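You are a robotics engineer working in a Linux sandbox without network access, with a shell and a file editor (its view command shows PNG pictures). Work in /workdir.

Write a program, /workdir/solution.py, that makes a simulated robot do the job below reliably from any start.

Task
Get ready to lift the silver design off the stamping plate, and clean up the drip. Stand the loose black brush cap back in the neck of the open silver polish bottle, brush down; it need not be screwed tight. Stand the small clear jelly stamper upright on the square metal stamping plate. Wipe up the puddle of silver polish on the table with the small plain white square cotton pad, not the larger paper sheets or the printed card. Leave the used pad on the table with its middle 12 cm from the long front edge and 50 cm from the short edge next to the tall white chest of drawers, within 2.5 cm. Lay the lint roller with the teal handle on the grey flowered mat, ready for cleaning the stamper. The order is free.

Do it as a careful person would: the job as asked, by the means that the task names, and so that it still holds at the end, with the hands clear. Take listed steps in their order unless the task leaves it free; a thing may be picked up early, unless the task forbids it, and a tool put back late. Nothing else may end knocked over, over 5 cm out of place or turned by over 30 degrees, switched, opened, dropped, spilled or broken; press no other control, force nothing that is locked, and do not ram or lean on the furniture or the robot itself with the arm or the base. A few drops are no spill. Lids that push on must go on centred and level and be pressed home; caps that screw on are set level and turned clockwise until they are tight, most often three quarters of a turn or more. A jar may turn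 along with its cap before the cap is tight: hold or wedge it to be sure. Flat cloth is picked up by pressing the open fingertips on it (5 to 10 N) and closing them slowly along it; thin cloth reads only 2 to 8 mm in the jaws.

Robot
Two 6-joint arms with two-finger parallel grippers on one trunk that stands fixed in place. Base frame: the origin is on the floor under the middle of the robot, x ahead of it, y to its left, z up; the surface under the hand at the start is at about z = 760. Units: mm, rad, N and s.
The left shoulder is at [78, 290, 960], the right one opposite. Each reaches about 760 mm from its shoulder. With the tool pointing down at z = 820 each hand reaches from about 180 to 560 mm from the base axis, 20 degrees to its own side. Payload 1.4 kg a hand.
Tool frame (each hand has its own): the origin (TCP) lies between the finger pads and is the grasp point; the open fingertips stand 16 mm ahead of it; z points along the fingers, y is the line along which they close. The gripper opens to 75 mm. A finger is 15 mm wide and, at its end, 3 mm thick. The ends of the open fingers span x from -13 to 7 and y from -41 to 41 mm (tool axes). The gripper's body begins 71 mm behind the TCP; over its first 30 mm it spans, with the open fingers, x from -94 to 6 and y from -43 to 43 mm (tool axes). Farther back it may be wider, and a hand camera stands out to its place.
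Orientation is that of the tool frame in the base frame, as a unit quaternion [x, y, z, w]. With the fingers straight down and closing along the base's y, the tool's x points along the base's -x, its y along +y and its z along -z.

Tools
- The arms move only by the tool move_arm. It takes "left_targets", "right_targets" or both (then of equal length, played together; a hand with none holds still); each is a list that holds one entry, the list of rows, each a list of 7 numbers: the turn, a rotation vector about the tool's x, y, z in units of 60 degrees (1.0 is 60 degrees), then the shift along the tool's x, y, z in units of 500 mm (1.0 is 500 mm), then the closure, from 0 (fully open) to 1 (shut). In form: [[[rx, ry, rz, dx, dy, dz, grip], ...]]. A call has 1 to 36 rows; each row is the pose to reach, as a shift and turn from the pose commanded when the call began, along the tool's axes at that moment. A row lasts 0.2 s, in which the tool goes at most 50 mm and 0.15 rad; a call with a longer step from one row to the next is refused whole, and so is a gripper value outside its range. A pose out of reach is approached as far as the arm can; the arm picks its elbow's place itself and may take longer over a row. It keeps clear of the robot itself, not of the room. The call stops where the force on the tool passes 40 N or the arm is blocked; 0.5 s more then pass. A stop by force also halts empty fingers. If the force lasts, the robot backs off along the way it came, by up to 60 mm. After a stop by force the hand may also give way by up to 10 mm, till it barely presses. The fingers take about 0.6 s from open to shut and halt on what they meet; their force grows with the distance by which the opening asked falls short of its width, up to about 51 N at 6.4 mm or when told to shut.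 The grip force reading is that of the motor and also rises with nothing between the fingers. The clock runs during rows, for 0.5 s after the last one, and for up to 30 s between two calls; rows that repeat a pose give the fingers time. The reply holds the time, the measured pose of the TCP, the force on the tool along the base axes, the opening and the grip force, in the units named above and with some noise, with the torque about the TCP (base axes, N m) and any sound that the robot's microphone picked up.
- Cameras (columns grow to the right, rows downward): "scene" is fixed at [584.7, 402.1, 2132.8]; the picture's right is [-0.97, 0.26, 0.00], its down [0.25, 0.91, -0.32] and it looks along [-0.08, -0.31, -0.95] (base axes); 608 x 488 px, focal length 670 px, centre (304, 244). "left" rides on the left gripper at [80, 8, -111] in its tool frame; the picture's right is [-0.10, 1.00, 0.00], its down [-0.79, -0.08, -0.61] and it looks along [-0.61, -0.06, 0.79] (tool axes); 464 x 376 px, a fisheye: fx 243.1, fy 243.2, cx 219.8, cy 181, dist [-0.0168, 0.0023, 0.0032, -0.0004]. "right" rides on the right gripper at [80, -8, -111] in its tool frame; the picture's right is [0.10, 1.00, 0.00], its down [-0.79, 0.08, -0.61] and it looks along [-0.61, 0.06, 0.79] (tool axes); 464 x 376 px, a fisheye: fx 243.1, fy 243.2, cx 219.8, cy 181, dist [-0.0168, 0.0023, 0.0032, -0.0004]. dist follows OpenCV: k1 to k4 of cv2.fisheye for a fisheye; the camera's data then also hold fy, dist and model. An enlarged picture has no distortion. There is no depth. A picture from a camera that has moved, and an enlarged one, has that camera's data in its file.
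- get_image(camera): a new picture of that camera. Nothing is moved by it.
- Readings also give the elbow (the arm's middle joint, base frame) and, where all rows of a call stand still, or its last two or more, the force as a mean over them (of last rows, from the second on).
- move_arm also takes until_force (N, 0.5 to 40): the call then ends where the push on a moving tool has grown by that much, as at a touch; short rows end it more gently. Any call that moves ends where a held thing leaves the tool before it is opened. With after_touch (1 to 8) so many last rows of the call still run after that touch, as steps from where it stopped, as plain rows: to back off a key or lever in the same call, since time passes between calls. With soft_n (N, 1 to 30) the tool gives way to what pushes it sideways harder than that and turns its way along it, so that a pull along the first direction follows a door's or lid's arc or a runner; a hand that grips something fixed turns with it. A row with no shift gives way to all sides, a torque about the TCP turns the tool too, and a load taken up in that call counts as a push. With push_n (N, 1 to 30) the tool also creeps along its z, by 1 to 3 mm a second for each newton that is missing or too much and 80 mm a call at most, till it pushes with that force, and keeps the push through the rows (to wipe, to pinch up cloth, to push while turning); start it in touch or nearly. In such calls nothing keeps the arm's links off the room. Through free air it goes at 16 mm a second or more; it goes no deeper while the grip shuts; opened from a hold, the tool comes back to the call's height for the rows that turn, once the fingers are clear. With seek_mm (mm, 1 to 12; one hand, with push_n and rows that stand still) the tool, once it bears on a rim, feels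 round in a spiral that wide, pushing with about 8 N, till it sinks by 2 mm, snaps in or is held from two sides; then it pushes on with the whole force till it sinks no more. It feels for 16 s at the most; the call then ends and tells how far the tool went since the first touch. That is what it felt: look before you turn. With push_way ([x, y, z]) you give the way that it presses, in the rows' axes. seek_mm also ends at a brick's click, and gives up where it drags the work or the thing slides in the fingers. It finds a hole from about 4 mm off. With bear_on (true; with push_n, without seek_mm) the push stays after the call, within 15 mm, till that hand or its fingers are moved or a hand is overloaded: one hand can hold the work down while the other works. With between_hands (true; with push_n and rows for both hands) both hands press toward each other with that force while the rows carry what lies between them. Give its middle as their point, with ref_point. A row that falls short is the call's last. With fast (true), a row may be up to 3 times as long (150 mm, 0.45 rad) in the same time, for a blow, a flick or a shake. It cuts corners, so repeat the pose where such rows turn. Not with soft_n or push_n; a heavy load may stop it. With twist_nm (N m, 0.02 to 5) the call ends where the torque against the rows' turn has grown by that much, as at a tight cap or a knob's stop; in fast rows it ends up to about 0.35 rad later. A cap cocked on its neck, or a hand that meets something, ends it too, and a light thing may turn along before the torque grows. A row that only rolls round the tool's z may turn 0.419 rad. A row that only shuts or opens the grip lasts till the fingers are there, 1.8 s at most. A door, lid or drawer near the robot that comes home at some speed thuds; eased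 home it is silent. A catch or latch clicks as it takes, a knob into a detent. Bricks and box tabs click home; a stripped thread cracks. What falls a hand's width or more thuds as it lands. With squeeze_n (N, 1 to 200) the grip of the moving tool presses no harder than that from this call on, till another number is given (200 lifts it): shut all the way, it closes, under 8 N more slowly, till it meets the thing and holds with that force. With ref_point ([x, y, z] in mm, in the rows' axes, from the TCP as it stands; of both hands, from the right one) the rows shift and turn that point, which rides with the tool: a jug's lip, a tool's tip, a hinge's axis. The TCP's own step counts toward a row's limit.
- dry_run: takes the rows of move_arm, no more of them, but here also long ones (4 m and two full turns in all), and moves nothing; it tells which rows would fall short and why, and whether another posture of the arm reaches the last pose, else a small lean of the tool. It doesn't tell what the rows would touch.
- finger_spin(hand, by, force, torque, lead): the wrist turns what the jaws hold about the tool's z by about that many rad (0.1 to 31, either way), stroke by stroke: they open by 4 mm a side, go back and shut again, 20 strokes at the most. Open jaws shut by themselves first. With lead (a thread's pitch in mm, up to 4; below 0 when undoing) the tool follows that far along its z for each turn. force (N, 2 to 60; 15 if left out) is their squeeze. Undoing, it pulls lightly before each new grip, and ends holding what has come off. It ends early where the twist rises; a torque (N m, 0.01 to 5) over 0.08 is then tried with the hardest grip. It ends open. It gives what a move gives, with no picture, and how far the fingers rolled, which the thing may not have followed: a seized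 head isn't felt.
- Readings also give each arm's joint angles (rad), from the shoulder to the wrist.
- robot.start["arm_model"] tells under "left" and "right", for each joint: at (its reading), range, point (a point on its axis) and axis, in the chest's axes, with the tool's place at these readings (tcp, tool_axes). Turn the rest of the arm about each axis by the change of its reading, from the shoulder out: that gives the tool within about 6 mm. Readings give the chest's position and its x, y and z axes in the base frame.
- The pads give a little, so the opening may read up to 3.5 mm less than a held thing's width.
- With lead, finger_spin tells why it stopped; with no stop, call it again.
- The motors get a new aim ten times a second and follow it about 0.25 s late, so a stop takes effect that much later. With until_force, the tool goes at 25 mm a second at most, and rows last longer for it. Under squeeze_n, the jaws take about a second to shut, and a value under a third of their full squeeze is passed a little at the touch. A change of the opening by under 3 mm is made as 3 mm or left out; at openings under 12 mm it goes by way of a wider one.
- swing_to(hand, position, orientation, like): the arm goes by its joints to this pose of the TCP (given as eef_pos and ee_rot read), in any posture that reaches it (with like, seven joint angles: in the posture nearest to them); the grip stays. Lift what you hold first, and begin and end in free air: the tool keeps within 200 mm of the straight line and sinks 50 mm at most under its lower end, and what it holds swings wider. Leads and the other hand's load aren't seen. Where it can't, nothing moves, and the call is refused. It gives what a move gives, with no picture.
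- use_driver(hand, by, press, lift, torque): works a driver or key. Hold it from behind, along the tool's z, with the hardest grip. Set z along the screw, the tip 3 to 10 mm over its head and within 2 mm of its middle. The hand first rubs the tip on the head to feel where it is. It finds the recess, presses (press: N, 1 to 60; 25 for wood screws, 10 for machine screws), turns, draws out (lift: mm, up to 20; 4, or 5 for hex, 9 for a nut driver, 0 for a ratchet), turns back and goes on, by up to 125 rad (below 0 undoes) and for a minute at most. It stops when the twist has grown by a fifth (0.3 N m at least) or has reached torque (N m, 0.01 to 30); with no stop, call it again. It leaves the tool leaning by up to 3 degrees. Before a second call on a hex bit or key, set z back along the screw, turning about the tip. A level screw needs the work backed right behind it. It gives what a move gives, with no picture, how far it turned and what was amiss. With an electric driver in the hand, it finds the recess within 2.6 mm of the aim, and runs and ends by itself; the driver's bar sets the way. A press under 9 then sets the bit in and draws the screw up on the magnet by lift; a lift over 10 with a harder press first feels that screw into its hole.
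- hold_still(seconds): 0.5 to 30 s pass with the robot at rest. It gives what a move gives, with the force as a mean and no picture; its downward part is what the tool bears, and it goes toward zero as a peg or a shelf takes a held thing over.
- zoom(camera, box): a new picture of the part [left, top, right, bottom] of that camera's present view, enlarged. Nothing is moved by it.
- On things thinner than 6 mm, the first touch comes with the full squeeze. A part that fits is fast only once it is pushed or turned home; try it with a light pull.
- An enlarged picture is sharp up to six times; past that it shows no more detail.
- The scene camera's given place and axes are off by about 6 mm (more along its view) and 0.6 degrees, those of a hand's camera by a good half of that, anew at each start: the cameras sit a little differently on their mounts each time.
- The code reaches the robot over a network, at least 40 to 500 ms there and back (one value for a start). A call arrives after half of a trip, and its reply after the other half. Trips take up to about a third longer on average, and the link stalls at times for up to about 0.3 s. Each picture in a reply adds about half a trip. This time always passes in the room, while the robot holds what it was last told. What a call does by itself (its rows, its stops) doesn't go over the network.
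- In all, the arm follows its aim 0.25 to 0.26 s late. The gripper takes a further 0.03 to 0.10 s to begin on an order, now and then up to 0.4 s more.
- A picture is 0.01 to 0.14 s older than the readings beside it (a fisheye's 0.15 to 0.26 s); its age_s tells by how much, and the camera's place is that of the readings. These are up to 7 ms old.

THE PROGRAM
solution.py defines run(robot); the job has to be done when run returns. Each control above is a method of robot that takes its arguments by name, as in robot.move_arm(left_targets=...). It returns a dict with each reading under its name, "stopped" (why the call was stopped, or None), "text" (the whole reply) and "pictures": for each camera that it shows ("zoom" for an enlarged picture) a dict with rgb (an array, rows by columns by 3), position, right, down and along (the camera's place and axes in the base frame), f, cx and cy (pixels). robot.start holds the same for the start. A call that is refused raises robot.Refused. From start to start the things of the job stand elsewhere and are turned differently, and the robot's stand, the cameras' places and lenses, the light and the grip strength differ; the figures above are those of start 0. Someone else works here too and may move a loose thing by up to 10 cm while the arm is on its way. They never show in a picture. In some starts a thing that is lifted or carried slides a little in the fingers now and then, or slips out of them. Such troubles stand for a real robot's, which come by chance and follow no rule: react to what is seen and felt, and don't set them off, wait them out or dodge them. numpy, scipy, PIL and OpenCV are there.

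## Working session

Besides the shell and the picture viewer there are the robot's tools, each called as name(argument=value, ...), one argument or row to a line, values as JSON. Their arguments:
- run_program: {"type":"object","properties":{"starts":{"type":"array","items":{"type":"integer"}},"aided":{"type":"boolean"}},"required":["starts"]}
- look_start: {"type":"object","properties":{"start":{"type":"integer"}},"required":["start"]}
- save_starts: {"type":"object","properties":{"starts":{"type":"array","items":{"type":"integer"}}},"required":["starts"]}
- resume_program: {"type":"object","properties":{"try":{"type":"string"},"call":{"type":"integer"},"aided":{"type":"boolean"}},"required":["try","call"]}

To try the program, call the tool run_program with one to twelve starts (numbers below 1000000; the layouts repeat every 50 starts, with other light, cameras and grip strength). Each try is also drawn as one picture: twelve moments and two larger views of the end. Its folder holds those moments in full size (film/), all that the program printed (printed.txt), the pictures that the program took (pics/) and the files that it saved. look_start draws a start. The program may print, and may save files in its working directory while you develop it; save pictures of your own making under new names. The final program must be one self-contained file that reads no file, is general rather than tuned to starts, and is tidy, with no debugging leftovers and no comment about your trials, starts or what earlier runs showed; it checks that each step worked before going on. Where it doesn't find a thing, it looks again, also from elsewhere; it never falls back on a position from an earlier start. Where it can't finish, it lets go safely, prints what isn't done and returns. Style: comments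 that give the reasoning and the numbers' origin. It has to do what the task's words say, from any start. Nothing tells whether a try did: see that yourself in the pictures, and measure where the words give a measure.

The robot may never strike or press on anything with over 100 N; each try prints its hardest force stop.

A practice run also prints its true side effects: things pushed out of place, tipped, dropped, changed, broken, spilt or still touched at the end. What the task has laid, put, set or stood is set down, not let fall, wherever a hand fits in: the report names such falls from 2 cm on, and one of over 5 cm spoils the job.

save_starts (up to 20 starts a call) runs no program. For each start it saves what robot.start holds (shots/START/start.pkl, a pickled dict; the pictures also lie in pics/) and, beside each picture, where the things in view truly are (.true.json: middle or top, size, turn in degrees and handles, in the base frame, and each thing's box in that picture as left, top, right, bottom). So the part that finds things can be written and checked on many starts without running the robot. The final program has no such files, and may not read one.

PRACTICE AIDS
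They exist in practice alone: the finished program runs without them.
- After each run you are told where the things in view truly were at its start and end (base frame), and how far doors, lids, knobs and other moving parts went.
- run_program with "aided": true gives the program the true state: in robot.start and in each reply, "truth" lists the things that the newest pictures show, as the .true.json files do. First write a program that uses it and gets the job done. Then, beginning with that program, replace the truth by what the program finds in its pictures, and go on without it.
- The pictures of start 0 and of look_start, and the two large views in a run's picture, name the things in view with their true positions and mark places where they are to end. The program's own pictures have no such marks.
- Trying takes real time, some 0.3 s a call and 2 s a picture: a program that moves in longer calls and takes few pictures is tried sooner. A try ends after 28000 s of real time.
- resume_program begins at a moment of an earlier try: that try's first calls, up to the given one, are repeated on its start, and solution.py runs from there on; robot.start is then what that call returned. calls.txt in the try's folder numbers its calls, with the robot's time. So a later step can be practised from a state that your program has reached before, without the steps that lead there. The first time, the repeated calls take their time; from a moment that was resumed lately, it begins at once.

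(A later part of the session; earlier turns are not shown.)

View /workdir/v/b.png

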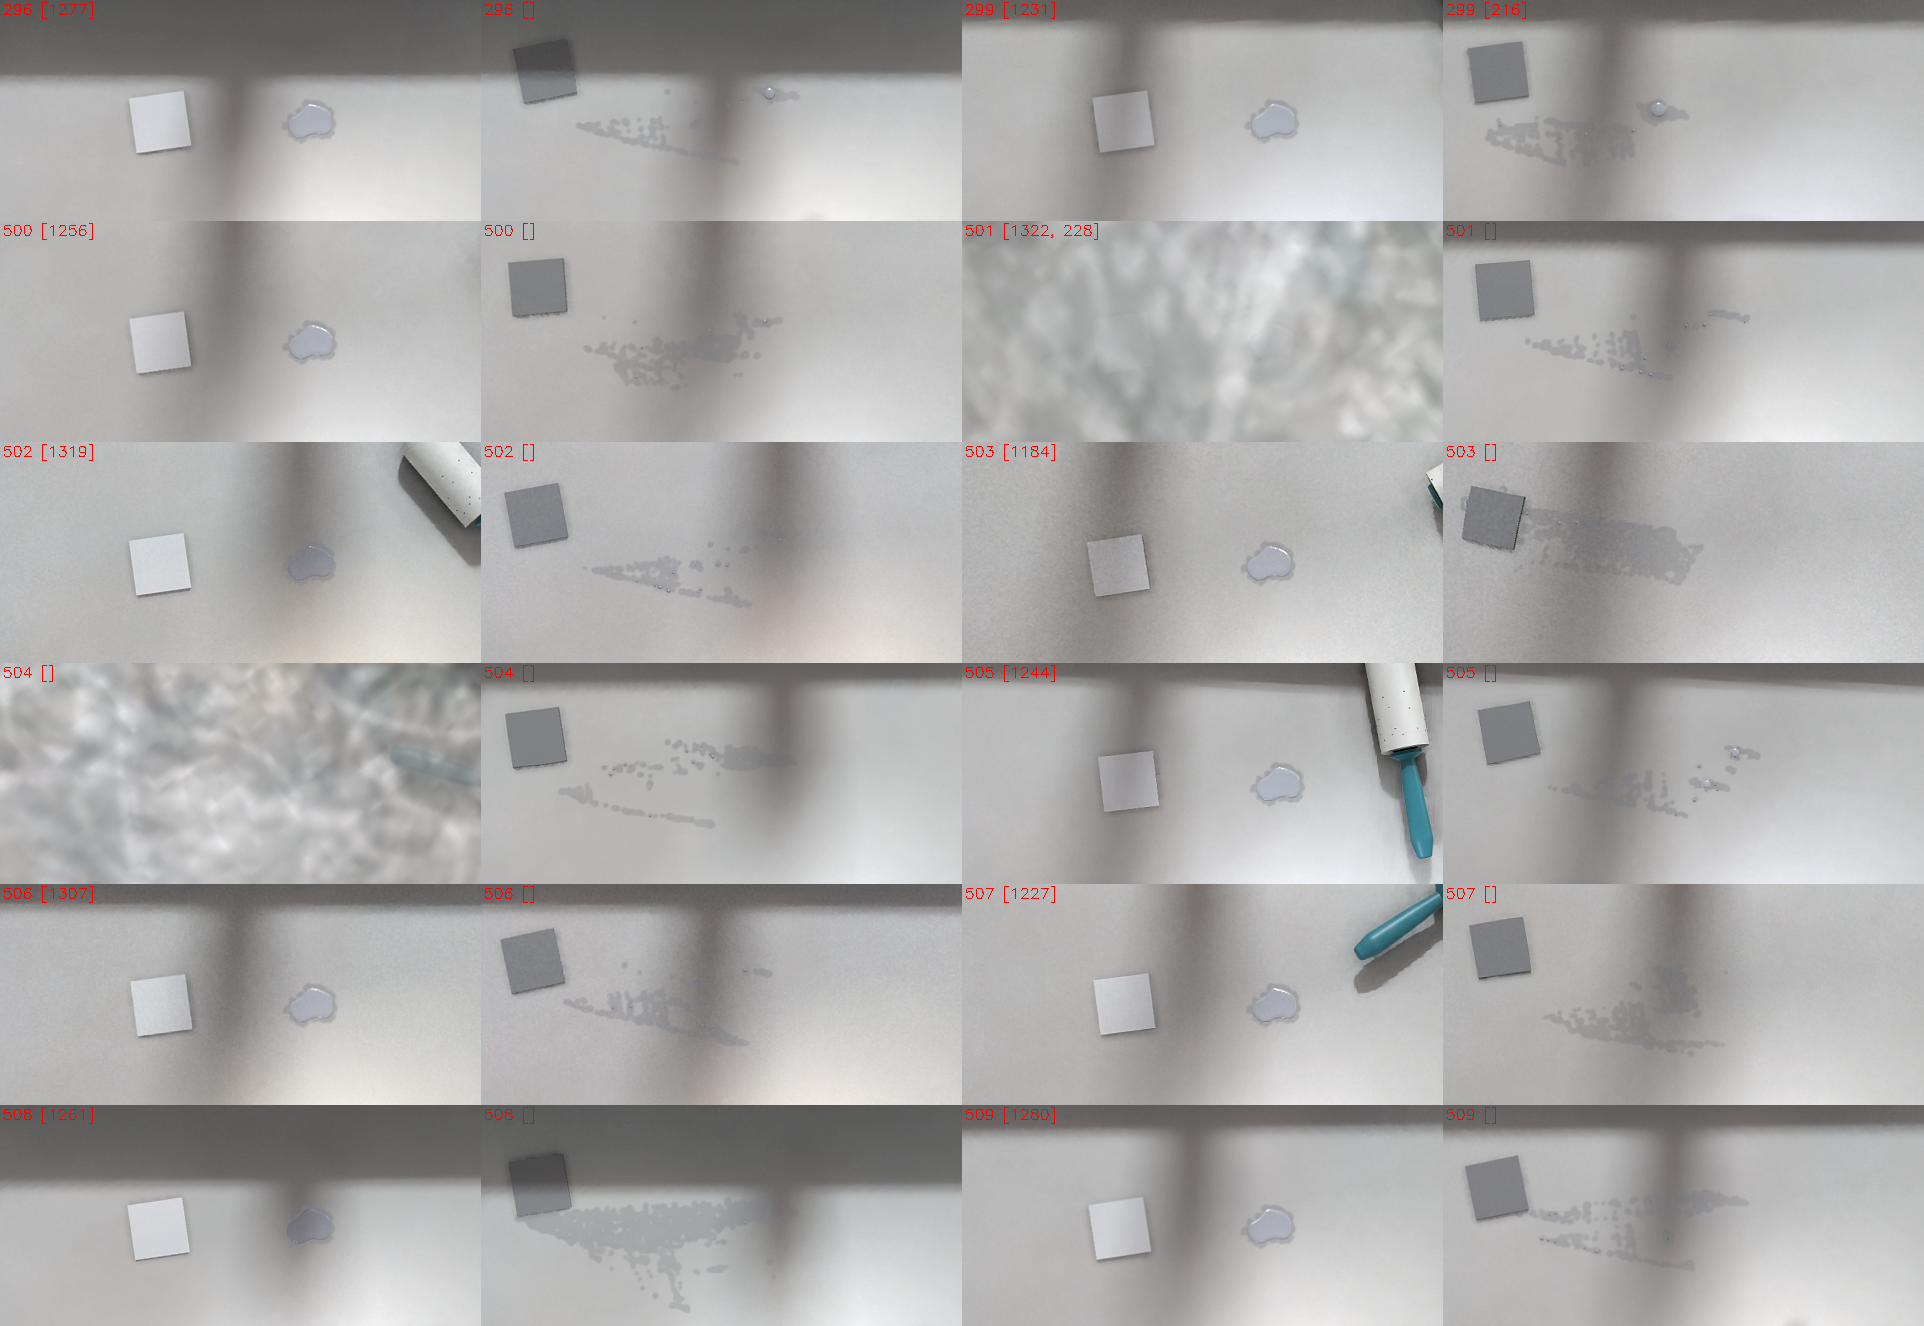

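run_program(
  starts=[510,511,512,513,514,515,516,517,518,519,520,521],
)

```text
start 510: the program ran to its end; ended at 589 s after 428 calls; force stops 0; side effects: none; picture: runs/081_start510/film.png
truly, at the start (base frame, mm): polish brush cap middle [591.0, 85.0, 770.0], turned 32.0 degrees; silver stamping polish middle [543.0, -40.0, 785.0], turned 62.0 degrees; jelly stamper middle [649.0, 183.0, 784.0], turned -82.0 degrees; penguin stamping plate middle [589.0, 112.0, 762.0], turned 126.0 degrees; cotton pad middle [350.0, -50.0, 761.0], its own corners [[319.0, -27.0, 761.0], [327.0, -81.0, 761.0], [381.0, -73.0, 761.0], [373.0, -19.0, 761.0]], 100% lying open; table front strip top [305.0, 100.0, 760.0], turned -90.0 degrees; lint roller middle [240.0, 258.0, 783.0], turned -63.0 degrees; flowered work mat middle [598.0, 100.0, 761.0], turned -90.0 degrees; sticky roll middle [263.0, 212.0, 783.0], turned to -0.0 degrees (shut 0.0, open 360.0); practice nail on the grey stand middle [483.0, 215.0, 778.0], turned -78.0 degrees; practice nail on the white stand middle [490.0, 270.0, 778.0], turned -95.0 degrees; practice nail on the pink stand middle [500.0, 355.0, 777.0], turned -86.0 degrees; polish brush cap middle [505.0, -155.0, 798.0], turned -115.0 degrees; practice nail on the black stand middle [550.0, 275.0, 778.0], turned -104.0 degrees; blue stamping polish middle [505.0, -155.0, 783.0], turned -115.0 degrees; practice nail on the yellow stand middle [505.0, 415.0, 777.0], turned -68.0 degrees
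truly, at the end (base frame, mm): polish brush cap middle [544.0, -38.0, 804.0], turned -7.0 degrees; silver stamping polish middle [544.0, -38.0, 785.0], turned 59.0 degrees; jelly stamper middle [589.0, 113.0, 785.0], turned -89.0 degrees; penguin stamping plate middle [589.0, 112.0, 762.0], turned 126.0 degrees; cotton pad middle [304.0, -148.0, 761.0], its own corners [[272.0, -127.0, 761.0], [283.0, -181.0, 761.0], [336.0, -169.0, 761.0], [326.0, -117.0, 761.0]], 100% lying open; table front strip top [305.0, 100.0, 760.0], turned -90.0 degrees; lint roller middle [590.0, 203.0, 784.0], turned 31.0 degrees; flowered work mat middle [598.0, 100.0, 761.0], turned -90.0 degrees
truly, parts that move: sticky roll turns from 0 (shut) to 360 (open) degrees: -0 at the start, -1.5 to -0 on the way, -1.5 at the end; jelly stamper head slides from 0 (shut) to 4 (open) mm: -0 at the start, -0 to -0 on the way, -0 at the end; dispenser lid turns from 0 (shut) to 125 (open) degrees: 0 at the start, 0 to 0 on the way, 0 at the end
All steps are done.

start 511: the program ran to its end; ended at 730 s after 537 calls; force stops 0; side effects: none; picture: runs/081_start511/film.png
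truly, at the start (base frame, mm): polish brush cap middle [591.0, 85.0, 770.0], turned 32.0 degrees; silver stamping polish middle [473.0, 1.0, 785.0], turned -4.0 degrees; jelly stamper middle [687.0, 254.0, 784.0], turned 119.0 degrees; penguin stamping plate middle [589.0, 112.0, 762.0], turned 126.0 degrees; cotton pad middle [350.0, -50.0, 761.0], its own corners [[319.0, -27.0, 761.0], [327.0, -81.0, 761.0], [381.0, -73.0, 761.0], [373.0, -19.0, 761.0]], 100% lying open; table front strip top [305.0, 100.0, 760.0], turned -90.0 degrees; lint roller middle [274.0, 499.0, 783.0], turned -155.0 degrees; flowered work mat middle [598.0, 100.0, 761.0], turned -90.0 degrees; practice nail on the grey stand middle [483.0, 215.0, 778.0], turned -78.0 degrees; polish brush cap middle [505.0, -155.0, 798.0], turned -115.0 degrees; practice nail on the white stand middle [490.0, 270.0, 778.0], turned -95.0 degrees; blue stamping polish middle [505.0, -155.0, 783.0], turned -115.0 degrees; polish brush cap middle [515.0, -215.0, 798.0], turned -101.0 degrees; practice nail on the pink stand middle [500.0, 355.0, 777.0], turned -86.0 degrees; practice nail on the black stand middle [550.0, 275.0, 778.0], turned -104.0 degrees; white stamping polish middle [515.0, -215.0, 783.0], turned -101.0 degrees
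truly, at the end (base frame, mm): polish brush cap middle [472.0, -1.0, 804.0], turned -105.0 degrees; silver stamping polish middle [472.0, -1.0, 785.0], turned -4.0 degrees; jelly stamper middle [596.0, 112.0, 785.0], turned 118.0 degrees; penguin stamping plate middle [593.0, 110.0, 762.0], turned 127.0 degrees; cotton pad middle [289.0, -154.0, 761.0], its own corners [[259.0, -129.0, 761.0], [266.0, -184.0, 761.0], [319.0, -177.0, 761.0], [314.0, -124.0, 761.0]], 100% lying open; table front strip top [305.0, 100.0, 760.0], turned -90.0 degrees; lint roller middle [567.0, 185.0, 784.0], turned 46.0 degrees; flowered work mat middle [601.0, 98.0, 761.0], turned -90.0 degrees; practice nail on the yellow stand middle [505.0, 415.0, 777.0], turned -68.0 degrees
truly, parts that move: sticky roll turns from 0 (shut) to 360 (open) degrees: -0 at the start, -0 to 4 on the way, 1.8 at the end; jelly stamper head slides from 0 (shut) to 4 (open) mm: -0 at the start, -0 to -0 on the way, -0 at the end
All steps are done.

start 512: the program ran to its end; ended at 531 s after 413 calls; force stops 0; side effects: none; picture: runs/081_start512/film.png
truly, at the start (base frame, mm): polish brush cap middle [591.0, 86.0, 770.0], turned 32.0 degrees; silver stamping polish middle [474.0, -15.0, 785.0], turned -168.0 degrees; jelly stamper middle [624.0, 281.0, 784.0], turned 30.0 degrees; penguin stamping plate middle [589.0, 112.0, 762.0], turned 127.0 degrees; cotton pad middle [350.0, -50.0, 761.0], its own corners [[319.0, -27.0, 761.0], [327.0, -81.0, 761.0], [381.0, -73.0, 761.0], [373.0, -19.0, 761.0]], 100% lying open; table front strip top [305.0, 100.0, 760.0], turned -90.0 degrees; lint roller middle [307.0, 294.0, 783.0], turned -42.0 degrees; flowered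 work mat middle [598.0, 100.0, 761.0], turned -90.0 degrees; sticky roll middle [345.0, 260.0, 783.0], turned to -0.0 degrees (shut 0.0, open 360.0); practice nail on the grey stand middle [483.0, 215.0, 778.0], turned -78.0 degrees; polish brush cap middle [505.0, -155.0, 798.0], turned -115.0 degrees; practice nail on the white stand middle [490.0, 270.0, 778.0], turned -95.0 degrees; blue stamping polish middle [505.0, -155.0, 783.0], turned -115.0 degrees; polish brush cap middle [515.0, -215.0, 798.0], turned -101.0 degrees; white stamping polish middle [515.0, -215.0, 783.0], turned -101.0 degrees; practice nail on the pink stand middle [500.0, 355.0, 777.0], turned -86.0 degrees
truly, at the end (base frame, mm): polish brush cap middle [475.0, -13.0, 804.0], turned -120.0 degrees; jelly stamper middle [589.0, 113.0, 785.0], turned 15.0 degrees; penguin stamping plate middle [589.0, 112.0, 762.0], turned 127.0 degrees; cotton pad middle [308.0, -147.0, 761.0], its own corners [[277.0, -124.0, 761.0], [285.0, -177.0, 761.0], [339.0, -169.0, 761.0], [330.0, -116.0, 761.0]], 100% lying open; table front strip top [305.0, 100.0, 760.0], turned -90.0 degrees; lint roller middle [595.0, 202.0, 784.0], turned 30.0 degrees; flowered work mat middle [598.0, 100.0, 761.0], turned -90.0 degrees
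truly, parts that move: sticky roll turns from 0 (shut) to 360 (open) degrees: -0 at the start, -0 to 2.6 on the way, 2.6 at the end; jelly stamper head slides from 0 (shut) to 4 (open) mm: -0 at the start, -0 to -0 on the way, -0 at the end; dryer fan turns from 0 (shut) to 360 (open) degrees: 0 at the start, 0 to 0 on the way, 0 at the end
All steps are done.

start 513: the program ran to its end; ended at 708 s after 503 calls; force stops 0; side effects: none; picture: runs/081_start513/film.png
truly, at the start (base frame, mm): polish brush cap middle [591.0, 35.0, 770.0], turned 32.0 degrees; silver stamping polish middle [498.0, -122.0, 785.0], turned -55.0 degrees; jelly stamper middle [663.0, 157.0, 784.0], turned -100.0 degrees; penguin stamping plate middle [589.0, 62.0, 762.0], turned 126.0 degrees; cotton pad middle [350.0, -100.0, 761.0], its own corners [[319.0, -77.0, 761.0], [327.0, -131.0, 761.0], [381.0, -123.0, 761.0], [373.0, -69.0, 761.0]], 100% lying open; table front strip top [305.0, 50.0, 760.0], turned -90.0 degrees; lint roller middle [345.0, 330.0, 783.0], turned -165.0 degrees; flowered work mat middle [598.0, 50.0, 761.0], turned -90.0 degrees; polish brush cap middle [505.0, -205.0, 798.0], turned -115.0 degrees; blue stamping polish middle [505.0, -205.0, 783.0], turned -115.0 degrees; polish brush cap middle [515.0, -265.0, 798.0], turned -101.0 degrees; sticky roll middle [295.0, 316.0, 783.0], turned to -0.0 degrees (shut 0.0, open 360.0); white stamping polish middle [515.0, -265.0, 783.0], turned -101.0 degrees; polish brush cap middle [575.0, -210.0, 798.0], turned -87.0 degrees; polish brush cap middle [520.0, -330.0, 798.0], turned -59.0 degrees; practice nail on the grey stand middle [483.0, 165.0, 778.0], turned -78.0 degrees
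truly, at the end (base frame, mm): polish brush cap middle [497.0, -122.0, 804.0], turned -55.0 degrees; silver stamping polish middle [497.0, -122.0, 785.0], turned -55.0 degrees; jelly stamper middle [588.0, 62.0, 785.0], turned -108.0 degrees; penguin stamping plate middle [589.0, 61.0, 762.0], turned 127.0 degrees; cotton pad middle [305.0, -206.0, 761.0], its own corners [[275.0, -183.0, 761.0], [282.0, -237.0, 761.0], [336.0, -229.0, 761.0], [329.0, -175.0, 761.0]], 100% lying open; table front strip top [305.0, 50.0, 760.0], turned -90.0 degrees; lint roller middle [560.0, 137.0, 784.0], turned 51.0 degrees; flowered work mat middle [597.0, 51.0, 761.0], turned -90.0 degrees
truly, parts that move: sticky roll turns from 0 (shut) to 360 (open) degrees: -0 at the start, -0.2 to 11.3 on the way, 8.5 at the end; jelly stamper head slides from 0 (shut) to 4 (open) mm: -0 at the start, -0 to -0 on the way, -0 at the end
Could not lay the lint roller on the mat this time: the left arm was stopped: stopped in row 15 (left hand): the held thing left the tool; the commanded pose is now the measured one
All steps are done.

start 514: the program ran to its end; ended at 772 s after 539 calls; force stops 0; side effects: none; picture: runs/081_start514/film.png
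truly, at the start (base frame, mm): polish brush cap middle [641.0, -15.0, 770.0], turned 32.0 degrees; silver stamping polish middle [528.0, -65.0, 785.0], turned 148.0 degrees; jelly stamper middle [741.0, 185.0, 784.0], turned -142.0 degrees; penguin stamping plate middle [639.0, 12.0, 762.0], turned 126.0 degrees; cotton pad middle [400.0, -150.0, 761.0], its own corners [[369.0, -127.0, 761.0], [377.0, -181.0, 761.0], [431.0, -173.0, 761.0], [423.0, -119.0, 761.0]], 100% lying open; table front strip top [355.0, 0.0, 760.0], turned -90.0 degrees; lint roller middle [367.0, 227.0, 783.0], turned 35.0 degrees; flowered work mat middle [648.0, 0.0, 761.0], turned -90.0 degrees; sticky roll middle [409.0, 256.0, 783.0], turned to -0.0 degrees (shut 0.0, open 360.0); practice nail on the grey stand middle [533.0, 115.0, 778.0], turned -78.0 degrees; practice nail on the white stand middle [540.0, 170.0, 778.0], turned -95.0 degrees; polish brush cap middle [555.0, -255.0, 798.0], turned -115.0 degrees; practice nail on the pink stand middle [550.0, 255.0, 777.0], turned -86.0 degrees; blue stamping polish middle [555.0, -255.0, 783.0], turned -115.0 degrees; polish brush cap middle [565.0, -315.0, 798.0], turned -101.0 degrees; practice nail on the black stand middle [600.0, 175.0, 778.0], turned -104.0 degrees
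truly, at the end (base frame, mm): polish brush cap middle [528.0, -64.0, 804.0], turned 98.0 degrees; silver stamping polish middle [528.0, -64.0, 785.0], turned 147.0 degrees; jelly stamper middle [637.0, 13.0, 785.0], turned -150.0 degrees; penguin stamping plate middle [639.0, 12.0, 762.0], turned 126.0 degrees; cotton pad middle [345.0, -252.0, 761.0], its own corners [[320.0, -223.0, 761.0], [317.0, -277.0, 761.0], [371.0, -280.0, 761.0], [373.0, -226.0, 761.0]], 100% lying open; table front strip top [355.0, 0.0, 760.0], turned -90.0 degrees; lint roller middle [641.0, 96.0, 784.0], turned 23.0 degrees; flowered work mat middle [648.0, 0.0, 761.0], turned -90.0 degrees
truly, parts that move: sticky roll turns from 0 (shut) to 360 (open) degrees: -0 at the start, -13.9 to -0 on the way, -13.9 at the end; jelly stamper head slides from 0 (shut) to 4 (open) mm: -0 at the start, -0 to -0 on the way, -0 at the end; dryer power key slides from 0 (shut) to 2 (open) mm: -0 at the start, -0 to -0 on the way, -0 at the end
All steps are done.

start 515: the program ran to its end; ended at 1093 s after 669 calls; force stops 0; side effects: none; picture: runs/081_start515/film.png
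truly, at the start (base frame, mm): polish brush cap middle [641.0, -15.0, 770.0], turned 32.0 degrees; silver stamping polish middle [532.0, 2.0, 785.0], turned 110.0 degrees; jelly stamper middle [652.0, 117.0, 784.0], turned 176.0 degrees; penguin stamping plate middle [639.0, 12.0, 762.0], turned 126.0 degrees; cotton pad middle [400.0, -150.0, 761.0], its own corners [[369.0, -127.0, 761.0], [377.0, -181.0, 761.0], [431.0, -173.0, 761.0], [423.0, -119.0, 761.0]], 100% lying open; table front strip top [355.0, 0.0, 760.0], turned -90.0 degrees; lint roller middle [385.0, 185.0, 783.0], turned 93.0 degrees; flowered work mat middle [648.0, 0.0, 761.0], turned -90.0 degrees; sticky roll middle [382.0, 237.0, 783.0], turned to -0.0 degrees (shut 0.0, open 360.0); practice nail on the grey stand middle [533.0, 115.0, 778.0], turned -78.0 degrees; practice nail on the white stand middle [540.0, 170.0, 778.0], turned -95.0 degrees; polish brush cap middle [555.0, -255.0, 798.0], turned -115.0 degrees; practice nail on the pink stand middle [550.0, 255.0, 777.0], turned -86.0 degrees; blue stamping polish middle [555.0, -255.0, 783.0], turned -115.0 degrees; polish brush cap middle [565.0, -315.0, 798.0], turned -101.0 degrees; practice nail on the black stand middle [600.0, 175.0, 778.0], turned -104.0 degrees
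truly, at the end (base frame, mm): polish brush cap middle [531.0, 4.0, 804.0], turned -23.0 degrees; silver stamping polish middle [531.0, 4.0, 785.0], turned 108.0 degrees; jelly stamper middle [640.0, 13.0, 785.0], turned 161.0 degrees; penguin stamping plate middle [639.0, 13.0, 762.0], turned 127.0 degrees; cotton pad middle [351.0, -253.0, 761.0], its own corners [[323.0, -226.0, 761.0], [324.0, -281.0, 761.0], [379.0, -279.0, 761.0], [377.0, -224.0, 761.0]], 100% lying open; table front strip top [355.0, 0.0, 760.0], turned -90.0 degrees; lint roller middle [638.0, 108.0, 784.0], turned 38.0 degrees; flowered work mat middle [648.0, 2.0, 761.0], turned -90.0 degrees
truly, parts that move: sticky roll turns from 0 (shut) to 360 (open) degrees: -0 at the start, -28.8 to -0 on the way, -28.6 at the end; jelly stamper head slides from 0 (shut) to 4 (open) mm: -0 at the start, -0 to -0 on the way, -0 at the end
Could not lay the lint roller on the mat this time: the lint roller has turned in the fingers
Could not lay the lint roller on the mat this time: the lint roller has turned in the fingers
Could not wipe up the puddle this time: neither arm can slide the pad along its way
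Could not wipe up the puddle this time: neither arm can slide the pad along its way
All steps are done.

start 516: the program ran to its end; ended at 649 s after 484 calls; force stops 0; side effects: none; picture: runs/081_start516/film.png
truly, at the start (base frame, mm): polish brush cap middle [591.0, 85.0, 770.0], turned 32.0 degrees; silver stamping polish middle [493.0, -54.0, 785.0], turned -144.0 degrees; jelly stamper middle [710.0, 243.0, 784.0], turned -95.0 degrees; penguin stamping plate middle [589.0, 112.0, 762.0], turned 126.0 degrees; cotton pad middle [350.0, -50.0, 761.0], its own corners [[319.0, -27.0, 761.0], [327.0, -81.0, 761.0], [381.0, -73.0, 761.0], [373.0, -19.0, 761.0]], 100% lying open; table front strip top [305.0, 100.0, 760.0], turned -90.0 degrees; lint roller middle [290.0, 498.0, 783.0], turned -41.0 degrees; flowered work mat middle [598.0, 100.0, 761.0], turned -90.0 degrees; practice nail on the grey stand middle [483.0, 215.0, 778.0], turned -78.0 degrees; practice nail on the white stand middle [490.0, 270.0, 778.0], turned -95.0 degrees; sticky roll middle [328.0, 464.0, 783.0], turned to -0.0 degrees (shut 0.0, open 360.0); practice nail on the pink stand middle [500.0, 355.0, 777.0], turned -86.0 degrees; polish brush cap middle [505.0, -155.0, 798.0], turned -115.0 degrees; practice nail on the black stand middle [550.0, 275.0, 778.0], turned -104.0 degrees; blue stamping polish middle [505.0, -155.0, 783.0], turned -115.0 degrees; polish brush cap middle [515.0, -215.0, 798.0], turned -101.0 degrees
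truly, at the end (base frame, mm): polish brush cap middle [494.0, -55.0, 804.0], turned -103.0 degrees; silver stamping polish middle [494.0, -55.0, 785.0], turned -148.0 degrees; jelly stamper middle [586.0, 113.0, 785.0], turned -87.0 degrees; penguin stamping plate middle [589.0, 113.0, 762.0], turned 126.0 degrees; cotton pad middle [310.0, -148.0, 761.0], its own corners [[276.0, -130.0, 761.0], [293.0, -182.0, 761.0], [343.0, -166.0, 761.0], [328.0, -115.0, 761.0]], 100% lying open; table front strip top [305.0, 100.0, 760.0], turned -90.0 degrees; lint roller middle [588.0, 210.0, 784.0], turned 32.0 degrees; flowered work mat middle [597.0, 101.0, 761.0], turned -90.0 degrees
truly, parts that move: sticky roll turns from 0 (shut) to 360 (open) degrees: -0 at the start, -1.2 to 9.4 on the way, 9.4 at the end; jelly stamper head slides from 0 (shut) to 4 (open) mm: -0 at the start, -0 to -0 on the way, -0 at the end; dryer fan turns from 0 (shut) to 360 (open) degrees: 0 at the start, 0 to 0 on the way, 0 at the end; dryer power key slides from 0 (shut) to 2 (open) mm: -0 at the start, -0 to -0 on the way, -0 at the end
All steps are done.

start 517: the program ran to its end; ended at 772 s after 516 calls; force stops 0; side effects: none; picture: runs/081_start517/film.png
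truly, at the start (base frame, mm): polish brush cap middle [541.0, -15.0, 770.0], turned 32.0 degrees; silver stamping polish middle [416.0, 58.0, 785.0], turned 175.0 degrees; jelly stamper middle [608.0, 142.0, 784.0], turned -166.0 degrees; penguin stamping plate middle [539.0, 12.0, 762.0], turned 126.0 degrees; cotton pad middle [300.0, -150.0, 761.0], its own corners [[269.0, -127.0, 761.0], [277.0, -181.0, 761.0], [331.0, -173.0, 761.0], [323.0, -119.0, 761.0]], 100% lying open; table front strip top [255.0, 0.0, 760.0], turned -90.0 degrees; lint roller middle [331.0, 212.0, 783.0], turned 76.0 degrees; flowered work mat middle [548.0, 0.0, 761.0], turned -90.0 degrees; sticky roll middle [343.0, 262.0, 783.0], turned to -0.0 degrees (shut 0.0, open 360.0); practice nail on the grey stand middle [433.0, 115.0, 778.0], turned -78.0 degrees; practice nail on the white stand middle [440.0, 170.0, 778.0], turned -95.0 degrees; polish brush cap middle [455.0, -255.0, 798.0], turned -115.0 degrees; practice nail on the pink stand middle [450.0, 255.0, 777.0], turned -86.0 degrees; blue stamping polish middle [455.0, -255.0, 783.0], turned -115.0 degrees; practice nail on the black stand middle [500.0, 175.0, 778.0], turned -104.0 degrees; polish brush cap middle [465.0, -315.0, 798.0], turned -101.0 degrees
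truly, at the end (base frame, mm): polish brush cap middle [417.0, 57.0, 804.0], turned 114.0 degrees; silver stamping polish middle [417.0, 57.0, 785.0], turned 175.0 degrees; jelly stamper middle [538.0, 8.0, 785.0], turned 168.0 degrees; penguin stamping plate middle [540.0, 11.0, 762.0], turned 127.0 degrees; cotton pad middle [247.0, -264.0, 763.0], its own corners [[212.0, -248.0, 761.0], [239.0, -288.0, 776.0], [276.0, -287.0, 761.0], [265.0, -234.0, 761.0]], 98% lying open; table front strip top [255.0, 0.0, 760.0], turned -90.0 degrees; lint roller middle [544.0, 100.0, 784.0], turned 37.0 degrees; flowered work mat middle [549.0, -1.0, 761.0], turned -90.0 degrees; polish brush cap middle [470.0, -380.0, 798.0], turned -59.0 degrees; clean-up brush middle [465.0, 423.0, 764.0], turned 3.0 degrees; polish brush cap middle [465.0, -315.0, 798.0], turned -101.0 degrees; gel polish bottle middle [470.0, -380.0, 783.0], turned -59.0 degrees; dotting tool middle [462.0, 381.0, 764.0], turned -4.0 degrees; practice nail on the yellow stand middle [455.0, 315.0, 777.0], turned -68.0 degrees; white stamping polish middle [465.0, -315.0, 783.0], turned -101.0 degrees; polish brush cap middle [455.0, -255.0, 798.0], turned -115.0 degrees
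truly, parts that move: sticky roll turns from 0 (shut) to 360 (open) degrees: -0 at the start, -1.9 to -0 on the way, -1.9 at the end; jelly stamper head slides from 0 (shut) to 4 (open) mm: -0 at the start, -0 to -0 on the way, -0 at the end; dryer fan turns from 0 (shut) to 360 (open) degrees: 0 at the start, 0 to 0 on the way, 0 at the end
All steps are done.

start 518: the program ran to its end; ended at 689 s after 437 calls; force stops 0; side effects: none; picture: runs/081_start518/film.png
truly, at the start (base frame, mm): polish brush cap middle [641.0, 35.0, 770.0], turned 32.0 degrees; silver stamping polish middle [548.0, -81.0, 785.0], turned -170.0 degrees; jelly stamper middle [654.0, 142.0, 784.0], turned 58.0 degrees; penguin stamping plate middle [639.0, 62.0, 762.0], turned 126.0 degrees; cotton pad middle [400.0, -100.0, 761.0], its own corners [[369.0, -77.0, 761.0], [377.0, -131.0, 761.0], [431.0, -123.0, 761.0], [423.0, -69.0, 761.0]], 100% lying open; table front strip top [355.0, 50.0, 760.0], turned -90.0 degrees; lint roller middle [422.0, 379.0, 783.0], turned 78.0 degrees; flowered work mat middle [648.0, 50.0, 761.0], turned -90.0 degrees; polish brush cap middle [555.0, -205.0, 798.0], turned -115.0 degrees; practice nail on the grey stand middle [533.0, 165.0, 778.0], turned -78.0 degrees; practice nail on the white stand middle [540.0, 220.0, 778.0], turned -95.0 degrees; blue stamping polish middle [555.0, -205.0, 783.0], turned -115.0 degrees; polish brush cap middle [565.0, -265.0, 798.0], turned -101.0 degrees; white stamping polish middle [565.0, -265.0, 783.0], turned -101.0 degrees; polish brush cap middle [625.0, -210.0, 798.0], turned -87.0 degrees; practice nail on the pink stand middle [550.0, 305.0, 777.0], turned -86.0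 degrees
truly, at the end (base frame, mm): polish brush cap middle [548.0, -81.0, 804.0], turned -43.0 degrees; silver stamping polish middle [548.0, -81.0, 785.0], turned -170.0 degrees; jelly stamper middle [637.0, 62.0, 785.0], turned 28.0 degrees; penguin stamping plate middle [638.0, 61.0, 762.0], turned 126.0 degrees; cotton pad middle [354.0, -201.0, 761.0], its own corners [[321.0, -182.0, 761.0], [335.0, -235.0, 761.0], [388.0, -221.0, 761.0], [373.0, -168.0, 761.0]], 100% lying open; table front strip top [355.0, 50.0, 760.0], turned -90.0 degrees; lint roller middle [615.0, 134.0, 784.0], turned 45.0 degrees; flowered work mat middle [648.0, 50.0, 761.0], turned -90.0 degrees
truly, parts that move: sticky roll turns from 0 (shut) to 360 (open) degrees: -0 at the start, -10.8 to -0 on the way, -5.7 at the end; jelly stamper head slides from 0 (shut) to 4 (open) mm: -0 at the start, -0 to -0 on the way, -0 at the end
All steps are done.

start 519: the program ran to its end; ended at 566 s after 416 calls; force stops 0; side effects: none; picture: runs/081_start519/film.png
truly, at the start (base frame, mm): polish brush cap middle [591.0, -15.0, 770.0], turned 32.0 degrees; silver stamping polish middle [531.0, -102.0, 785.0], turned 47.0 degrees; jelly stamper middle [539.0, 105.0, 784.0], turned -112.0 degrees; penguin stamping plate middle [589.0, 12.0, 762.0], turned 126.0 degrees; cotton pad middle [350.0, -150.0, 761.0], its own corners [[319.0, -127.0, 761.0], [327.0, -181.0, 761.0], [381.0, -173.0, 761.0], [373.0, -119.0, 761.0]], 100% lying open; table front strip top [305.0, 0.0, 760.0], turned -90.0 degrees; lint roller middle [331.0, 259.0, 783.0], turned 119.0 degrees; flowered work mat middle [598.0, 0.0, 761.0], turned -90.0 degrees; polish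 brush cap middle [505.0, -255.0, 798.0], turned -115.0 degrees; sticky roll middle [306.0, 304.0, 783.0], turned to -0.0 degrees (shut 0.0, open 360.0); blue stamping polish middle [505.0, -255.0, 783.0], turned -115.0 degrees; polish brush cap middle [515.0, -315.0, 798.0], turned -101.0 degrees; practice nail on the grey stand middle [483.0, 115.0, 778.0], turned -78.0 degrees; practice nail on the white stand middle [490.0, 170.0, 778.0], turned -95.0 degrees; jelly stamper head middle [539.0, 105.0, 813.0], slid to -0.0 (shut 0.0, open 4.0); white stamping polish middle [515.0, -315.0, 783.0], turned -101.0 degrees
truly, at the end (base frame, mm): polish brush cap middle [528.0, -101.0, 804.0], turned -76.0 degrees; silver stamping polish middle [528.0, -101.0, 785.0], turned 47.0 degrees; jelly stamper middle [591.0, 10.0, 785.0], turned -127.0 degrees; penguin stamping plate middle [590.0, 11.0, 762.0], turned 127.0 degrees; cotton pad middle [298.0, -252.0, 761.0], its own corners [[267.0, -228.0, 761.0], [274.0, -283.0, 761.0], [328.0, -276.0, 761.0], [322.0, -222.0, 761.0]], 100% lying open; table front strip top [305.0, 0.0, 760.0], turned -90.0 degrees; lint roller middle [564.0, 85.0, 784.0], turned 46.0 degrees; flowered work mat middle [598.0, 0.0, 761.0], turned -90.0 degrees; polish brush cap middle [520.0, -380.0, 798.0], turned -59.0 degrees
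truly, parts that move: sticky roll turns from 0 (shut) to 360 (open) degrees: -0 at the start, -0.9 to 0.4 on the way, -0.9 at the end; jelly stamper head slides from 0 (shut) to 4 (open) mm: -0 at the start, -0 to -0 on the way, -0 at the end
All steps are done.

start 520: the program ran to its end; ended at 888 s after 531 calls; force stops 0; side effects: none; picture: runs/081_start520/film.png
truly, at the start (base frame, mm): polish brush cap middle [591.0, 86.0, 770.0], turned 32.0 degrees; silver stamping polish middle [489.0, 39.0, 785.0], turned 99.0 degrees; jelly stamper middle [685.0, 168.0, 784.0], turned -80.0 degrees; penguin stamping plate middle [589.0, 112.0, 762.0], turned 127.0 degrees; cotton pad middle [350.0, -50.0, 761.0], its own corners [[319.0, -27.0, 761.0], [327.0, -81.0, 761.0], [381.0, -73.0, 761.0], [373.0, -19.0, 761.0]], 100% lying open; table front strip top [305.0, 100.0, 760.0], turned -90.0 degrees; lint roller middle [363.0, 298.0, 783.0], turned -134.0 degrees; flowered work mat middle [598.0, 100.0, 761.0], turned -90.0 degrees; sticky roll middle [327.0, 261.0, 783.0], turned to -0.0 degrees (shut 0.0, open 360.0); practice nail on the grey stand middle [483.0, 215.0, 778.0], turned -78.0 degrees; polish brush cap middle [505.0, -155.0, 798.0], turned -115.0 degrees; practice nail on the white stand middle [490.0, 270.0, 778.0], turned -95.0 degrees; blue stamping polish middle [505.0, -155.0, 783.0], turned -115.0 degrees; polish brush cap middle [515.0, -215.0, 798.0], turned -101.0 degrees; practice nail on the black stand middle [550.0, 275.0, 778.0], turned -104.0 degrees; practice nail on the pink stand middle [500.0, 355.0, 777.0], turned -86.0 degrees
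truly, at the end (base frame, mm): polish brush cap middle [490.0, 41.0, 804.0], turned -79.0 degrees; silver stamping polish middle [490.0, 41.0, 785.0], turned 101.0 degrees; jelly stamper middle [588.0, 111.0, 785.0], turned -72.0 degrees; penguin stamping plate middle [589.0, 112.0, 762.0], turned 126.0 degrees; cotton pad middle [309.0, -148.0, 761.0], its own corners [[278.0, -126.0, 761.0], [288.0, -180.0, 761.0], [340.0, -170.0, 761.0], [331.0, -118.0, 761.0]], 100% lying open; table front strip top [305.0, 100.0, 760.0], turned -90.0 degrees; lint roller middle [580.0, 201.0, 784.0], turned -141.0 degrees; flowered work mat middle [598.0, 100.0, 761.0], turned -90.0 degrees
truly, parts that move: sticky roll turns from 0 (shut) to 360 (open) degrees: -0 at the start, -0.7 to 1.6 on the way, -0.1 at the end; jelly stamper head slides from 0 (shut) to 4 (open) mm: -0 at the start, -0 to -0 on the way, -0 at the end
All steps are done.

start 521: the program ran to its end; ended at 883 s after 510 calls; force stops 0; side effects: none; picture: runs/081_start521/film.png
truly, at the start (base frame, mm): polish brush cap middle [591.0, 35.0, 770.0], turned 32.0 degrees; silver stamping polish middle [503.0, 38.0, 785.0], turned 134.0 degrees; jelly stamper middle [645.0, 157.0, 784.0], turned -52.0 degrees; penguin stamping plate middle [589.0, 62.0, 762.0], turned 126.0 degrees; cotton pad middle [350.0, -100.0, 761.0], its own corners [[319.0, -77.0, 761.0], [327.0, -131.0, 761.0], [381.0, -123.0, 761.0], [373.0, -69.0, 761.0]], 100% lying open; table front strip top [305.0, 50.0, 760.0], turned -90.0 degrees; lint roller middle [262.0, 261.0, 783.0], turned -50.0 degrees; flowered work mat middle [598.0, 50.0, 761.0], turned -90.0 degrees; sticky roll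 middle [295.0, 222.0, 783.0], turned to -0.0 degrees (shut 0.0, open 360.0); practice nail on the white stand middle [490.0, 220.0, 778.0], turned -95.0 degrees; practice nail on the grey stand middle [483.0, 165.0, 778.0], turned -78.0 degrees; practice nail on the pink stand middle [500.0, 305.0, 777.0], turned -86.0 degrees; practice nail on the black stand middle [550.0, 225.0, 778.0], turned -104.0 degrees; polish brush cap middle [505.0, -205.0, 798.0], turned -115.0 degrees; practice nail on the yellow stand middle [505.0, 365.0, 777.0], turned -68.0 degrees; practice nail on the green stand middle [560.0, 305.0, 777.0], turned -77.0 degrees
truly, at the end (base frame, mm): polish brush cap middle [503.0, 37.0, 804.0], turned 99.0 degrees; silver stamping polish middle [503.0, 37.0, 785.0], turned 134.0 degrees; jelly stamper middle [588.0, 62.0, 785.0], turned -52.0 degrees; penguin stamping plate middle [589.0, 62.0, 762.0], turned 127.0 degrees; cotton pad middle [307.0, -199.0, 761.0], its own corners [[273.0, -183.0, 761.0], [288.0, -233.0, 761.0], [340.0, -217.0, 761.0], [325.0, -167.0, 761.0]], 100% lying open; table front strip top [305.0, 50.0, 760.0], turned -90.0 degrees; lint roller middle [578.0, 155.0, 784.0], turned 38.0 degrees; flowered work mat middle [598.0, 51.0, 761.0], turned -90.0 degrees; polish brush cap middle [520.0, -330.0, 798.0], turned -59.0 degrees
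truly, parts that move: sticky roll turns from 0 (shut) to 360 (open) degrees: -0 at the start, -0.1 to 4.7 on the way, 2.3 at the end; jelly stamper head slides from 0 (shut) to 4 (open) mm: -0 at the start, -0 to -0 on the way, -0 at the end
All steps are done.
```

```bash
cd /workdir && sed -i 's/for which in (0,-1):/for which in (-1,):/; s/while len(ims)%2:/while len(ims)%3:/; s/ims\[i:i+2\]) for i in range(0,len(ims),2)/ims[i:i+3]) for i in range(0,len(ims),3)/' t127.py && python t127.py $(ls -d runs/081_* | xargs -n1 basename)
```

```text
(no output)
```

View /workdir/v/b.png

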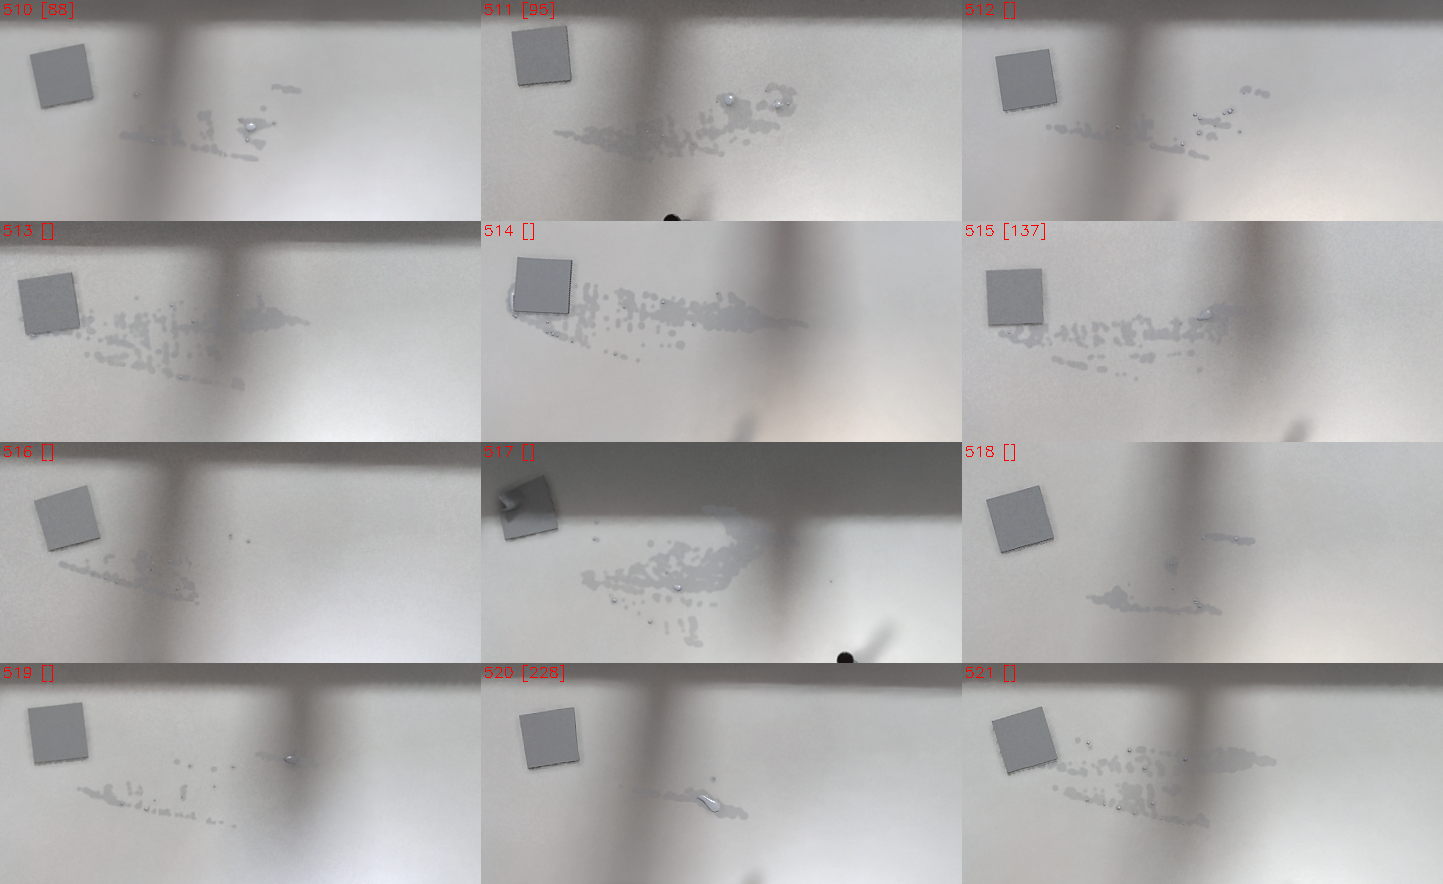

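```bash
cd /workdir && ls | tr '\n' ' ' | cut -c1-2500; echo; grep -il "pinch\|dab\|blot\|soak" *.py *.md *.txt 2>/dev/null | tr '\n' ' '; echo; ls runs | sed 's/_start.*//' | uniq -c | awk '{printf "%s:%s ",$2,$1}'
```

```text
__pycache__ both.sh capd.py capviews.pkl data.py dev.py devrun.py e1.py e2.py e3.py e4.py ed.py edges.pkl exp1.py exp10.py exp11.py exp12.py exp13.py exp14.py exp15.py exp16.py exp17.py exp18.py exp2.py exp3.py exp4.py exp5.py exp6.py exp7.py exp8.py exp9.py feas.py gripviews.pkl kin0.py lay.py lib.py lint.py loc0.py mem.py mem2.py opts.json ov.py pics runs same.py shots show.py side.py solution.py solution_056.py solution_063.py solution_067.py solution_072.py solution_074.py solution_080.py src src_027 src_039 src_041 src_047 src_048 src_051 src_052 src_053 src_054 src_055 src_056 src_058 src_062 src_066 src_068 src_069 src_071 src_072 src_074 src_080 start0 stub.py t1.py t10.py t100.py t101.py t102.py t103.py t104.py t105.py t106.py t107.py t108.py t109.py t11.py t110.py t111.py t112.py t113.py t114.py t115.py t116.py t117.py t118.py t119.py t12.py t120.py t121.py t122.py t123.py t124.py t124_tail.py t125.py t126.py t127.py t13.py t14.py t15.py t16.py t17.py t18.py t19.py t2.py t20.py t21.py t22.py t23.py t24.py t25.py t26.py t27.py t28.py t29.py t3.py t30.py t31.py t32.py t33.py t34.py t35.py t36.py t37.py t38.py t39.py t4.py t40.py t41.py t42.py t43.py t44.py t45.py t46.py t47.py t48.py t49.py t5.py t50.py t51.py t52.py t53.py t54.py t55.py t56.py t57.py t58.py t6.py t60.py t61.py t62.py t63.py t64.py t65.py t66.py t67.py t68.py t69.py t7.py t70.py t71.py t72.py t73.py t74.py t75.py t76.py t77.py t78.py t79.py t8.py t80.py t81.py t82.py t83.py t84.py t85.py t86.py t87.py t88.py t89.py t9.py t90.py t91.py t92.py t93.py t94.py t95.py t96.py t97.py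 t98.py t99.py tools.py v vis0.py 

devrun.py exp13.py exp5.py exp6.py solution.py solution_056.py solution_063.py solution_067.py solution_072.py solution_074.py solution_080.py t86.py t87.py 
003:1 004:1 005:1 006:6 007:1 008:1 009:1 010:2 011:1 012:2 013:1 014:1 015:2 016:2 017:2 018:2 019:2 020:2 021:2 022:2 023:2 024:1 025:1 026:12 027:2 028:6 029:6 030:4 031:3 032:3 033:8 034:2 035:1 036:1 037:3 038:1 039:10 040:4 041:4 042:12 043:12 044:6 045:6 046:2 047:8 048:10 049:8 050:6 051:8 052:9 053:8 054:10 055:10 056:10 057:2 058:6 059:1 061:6 062:7 063:10 064:4 065:7 066:3 067:10 068:10 069:2 070:4 071:4 072:12 073:12 074:12 075:1 076:1 077:1 078:1 079:1 080:12 081:12 
```

```bash
cd /workdir && for f in exp*.py; do echo "$f: $(head -3 $f | tr '\n' ' ' | cut -c1-170)"; done; grep -n -i "dab\|blot\|soak" exp13.py exp5.py exp6.py t86.py t87.py devrun.py | cut -c1-200; cat exp13.py | head -60
```

```text
exp1.py: import sys; sys.path.insert(0,'/workdir') import dev; M=dev.load(); globals().update({k:v for k,v in M.__dict__.items() if not k.startswith('__')}) np.set_printoptions(pr
exp10.py: from exp5 import * def run(robot):     robot=ST['r']=dev.Rec(robot);j=Job.__new__(Job);j.robot=robot;j.arms=[Arm(robot,s) for s in ('right','left')];a=j.arms[0] 
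exp11.py: from exp5 import * PAD.least_close=0.05 def run(robot): 
exp12.py: from exp5 import * PAD.least_close=0.05 def run(robot): 
exp13.py: from exp5 import * PAD.least_close=0.05 def run(robot): 
exp14.py: from exp5 import * PAD.least_close=0.05 def run(robot): 
exp15.py: from exp5 import * PAD.least_close=0.05 def run(robot): 
exp16.py: from exp5 import * PAD.least_close=0.05 def run(robot): 
exp17.py: import devrun,dev,numpy as np from devrun import M,log,ST def run(robot): 
exp18.py: import devrun,dev,numpy as np from devrun import M,log,ST def run(robot): 
exp2.py: from exp1 import * def run(robot):     robot=dev.Rec(robot) 
exp3.py: from exp1 import * def run(robot):     robot=dev.Rec(robot) 
exp4.py: from exp1 import * def run(robot):     robot=dev.Rec(robot) 
exp5.py: import os,devrun,dev;from devrun import M,log,ST globals().update({k:v for k,v in M.__dict__.items() if not k.startswith('__') and k not in('run','print')}) def begin(rob
exp6.py: from exp5 import * PAD.least_close=0.05 def run(robot): 
exp7.py: import os,devrun,dev,pickle;from devrun import M,log,ST globals().update({k:v for k,v in M.__dict__.items() if not k.startswith('__') and k not in('run','print')}) def ru
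exp8.py: import os,devrun,dev,pickle;from devrun import M,log,ST globals().update({k:v for k,v in M.__dict__.items() if not k.startswith('__') and k not in('run','print')}) def ru
exp9.py: from exp5 import * def run(robot):     s=int(os.getcwd().split('start')[-1]) 
exp13.py:26:    if v.startswith('soak'):
exp13.py:37:VARIANT={9:'soak38',1:'soak10',6:'squeeze',13:'steps',4:'halves',19:'soak-10'}
exp5.py:35:    if v=='dab':
exp5.py:48:    if v=='slide+dab':
exp5.py:51:VARIANT={1:'dab',4:'held',6:'fast',9:'light',13:'hard',19:'slide+dab'}
from exp5 import *
PAD.least_close=0.05
def run(robot):
    try: run_(robot)
    except Exception as e:
        import traceback;log(traceback.format_exc());print(repr(e)[:150])
def run_(robot):
    s=int(os.getcwd().split('start')[-1]);v=VARIANT[s];print(v)
    j,a=begin(robot);S=j.survey;P=S.puddles()[0].mean(0)[:2]
    def measure(t):
        mid=at_height(P+[-20,10],760);pl=Plan(j.mat.scene.cover(corners(mid,(100,170)),.4),mid,(100,170),.5);dev.keep('m'+t,pl.view)
        S.places[PAD]=PAD.find(pl,3)[0][0]
    def go(to,step=5,tol=10):
        for k in range(5):
            way=at_height(to-a.pose()[0][:2],0)
            if np.linalg.norm(way)<tol: break
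            a.glide(a.pose()[0]+way,step,push_n=e.PUSH);a.locate()
        e.x=np.r_[a.pose()[0][:2],e.x[2]];log('at',a.pose()[0][:2]-P,'to',to-P,k)
    def path(stops,step=5):
        p=a.pose()[0];a.glide([p+at_height(d,0) for d in stops],step,push_n=e.PUSH);a.locate();log('path end',a.pose()[0][:2]-P)
    def new():
        e=PadSlide([a],S,[(*(P+[0,40]),5)]);a.swing([a.aside(300,400,.5),a.solve(*e.over(130))[0]],opening=e.OPENING);e.press();return e
    def done(t): go(P-[0,75],5,15);e.release();a.withdraw();measure(t)
    def snap(t): dev.keep('w'+t,a.picture(),x=e.x);log('lead',a.aim[0]-a.reading()[0],a.reply['right_contact_force'])
    measure('0');e=new();go(P-[0,72],5,7)
    if v.startswith('soak'):
        go(P+[0,float(v[4:])],5,15);snap('0');e.release();a.withdraw();measure('1')
        for _ in range(3): robot.hold_still(seconds=30)
        measure('2');e=new()
    if v=='squeeze':
        go(P+[0,38],5,15);done('1');e=new();a.play([a.aim]*36,push_n=25);a.play([a.aim]*36,push_n=25);snap('0');a.play([a.aim]*36,push_n=1);go(P-[0,150]);e.release();a.withdraw();measure('2');return
    if v=='steps':
        for k,y in enumerate((-40,-25,-10,5,20,35,50)): go(P+[0,y],5,8);snap(str(k))
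    if v=='halves':
        for k,y in enumerate((-20,10,40)): go(P+[0,y],5,12);snap(str(k))
    done('3')
VARIANT={9:'soak38',1:'soak10',6:'squeeze',13:'steps',4:'halves',19:'soak-10'}
```

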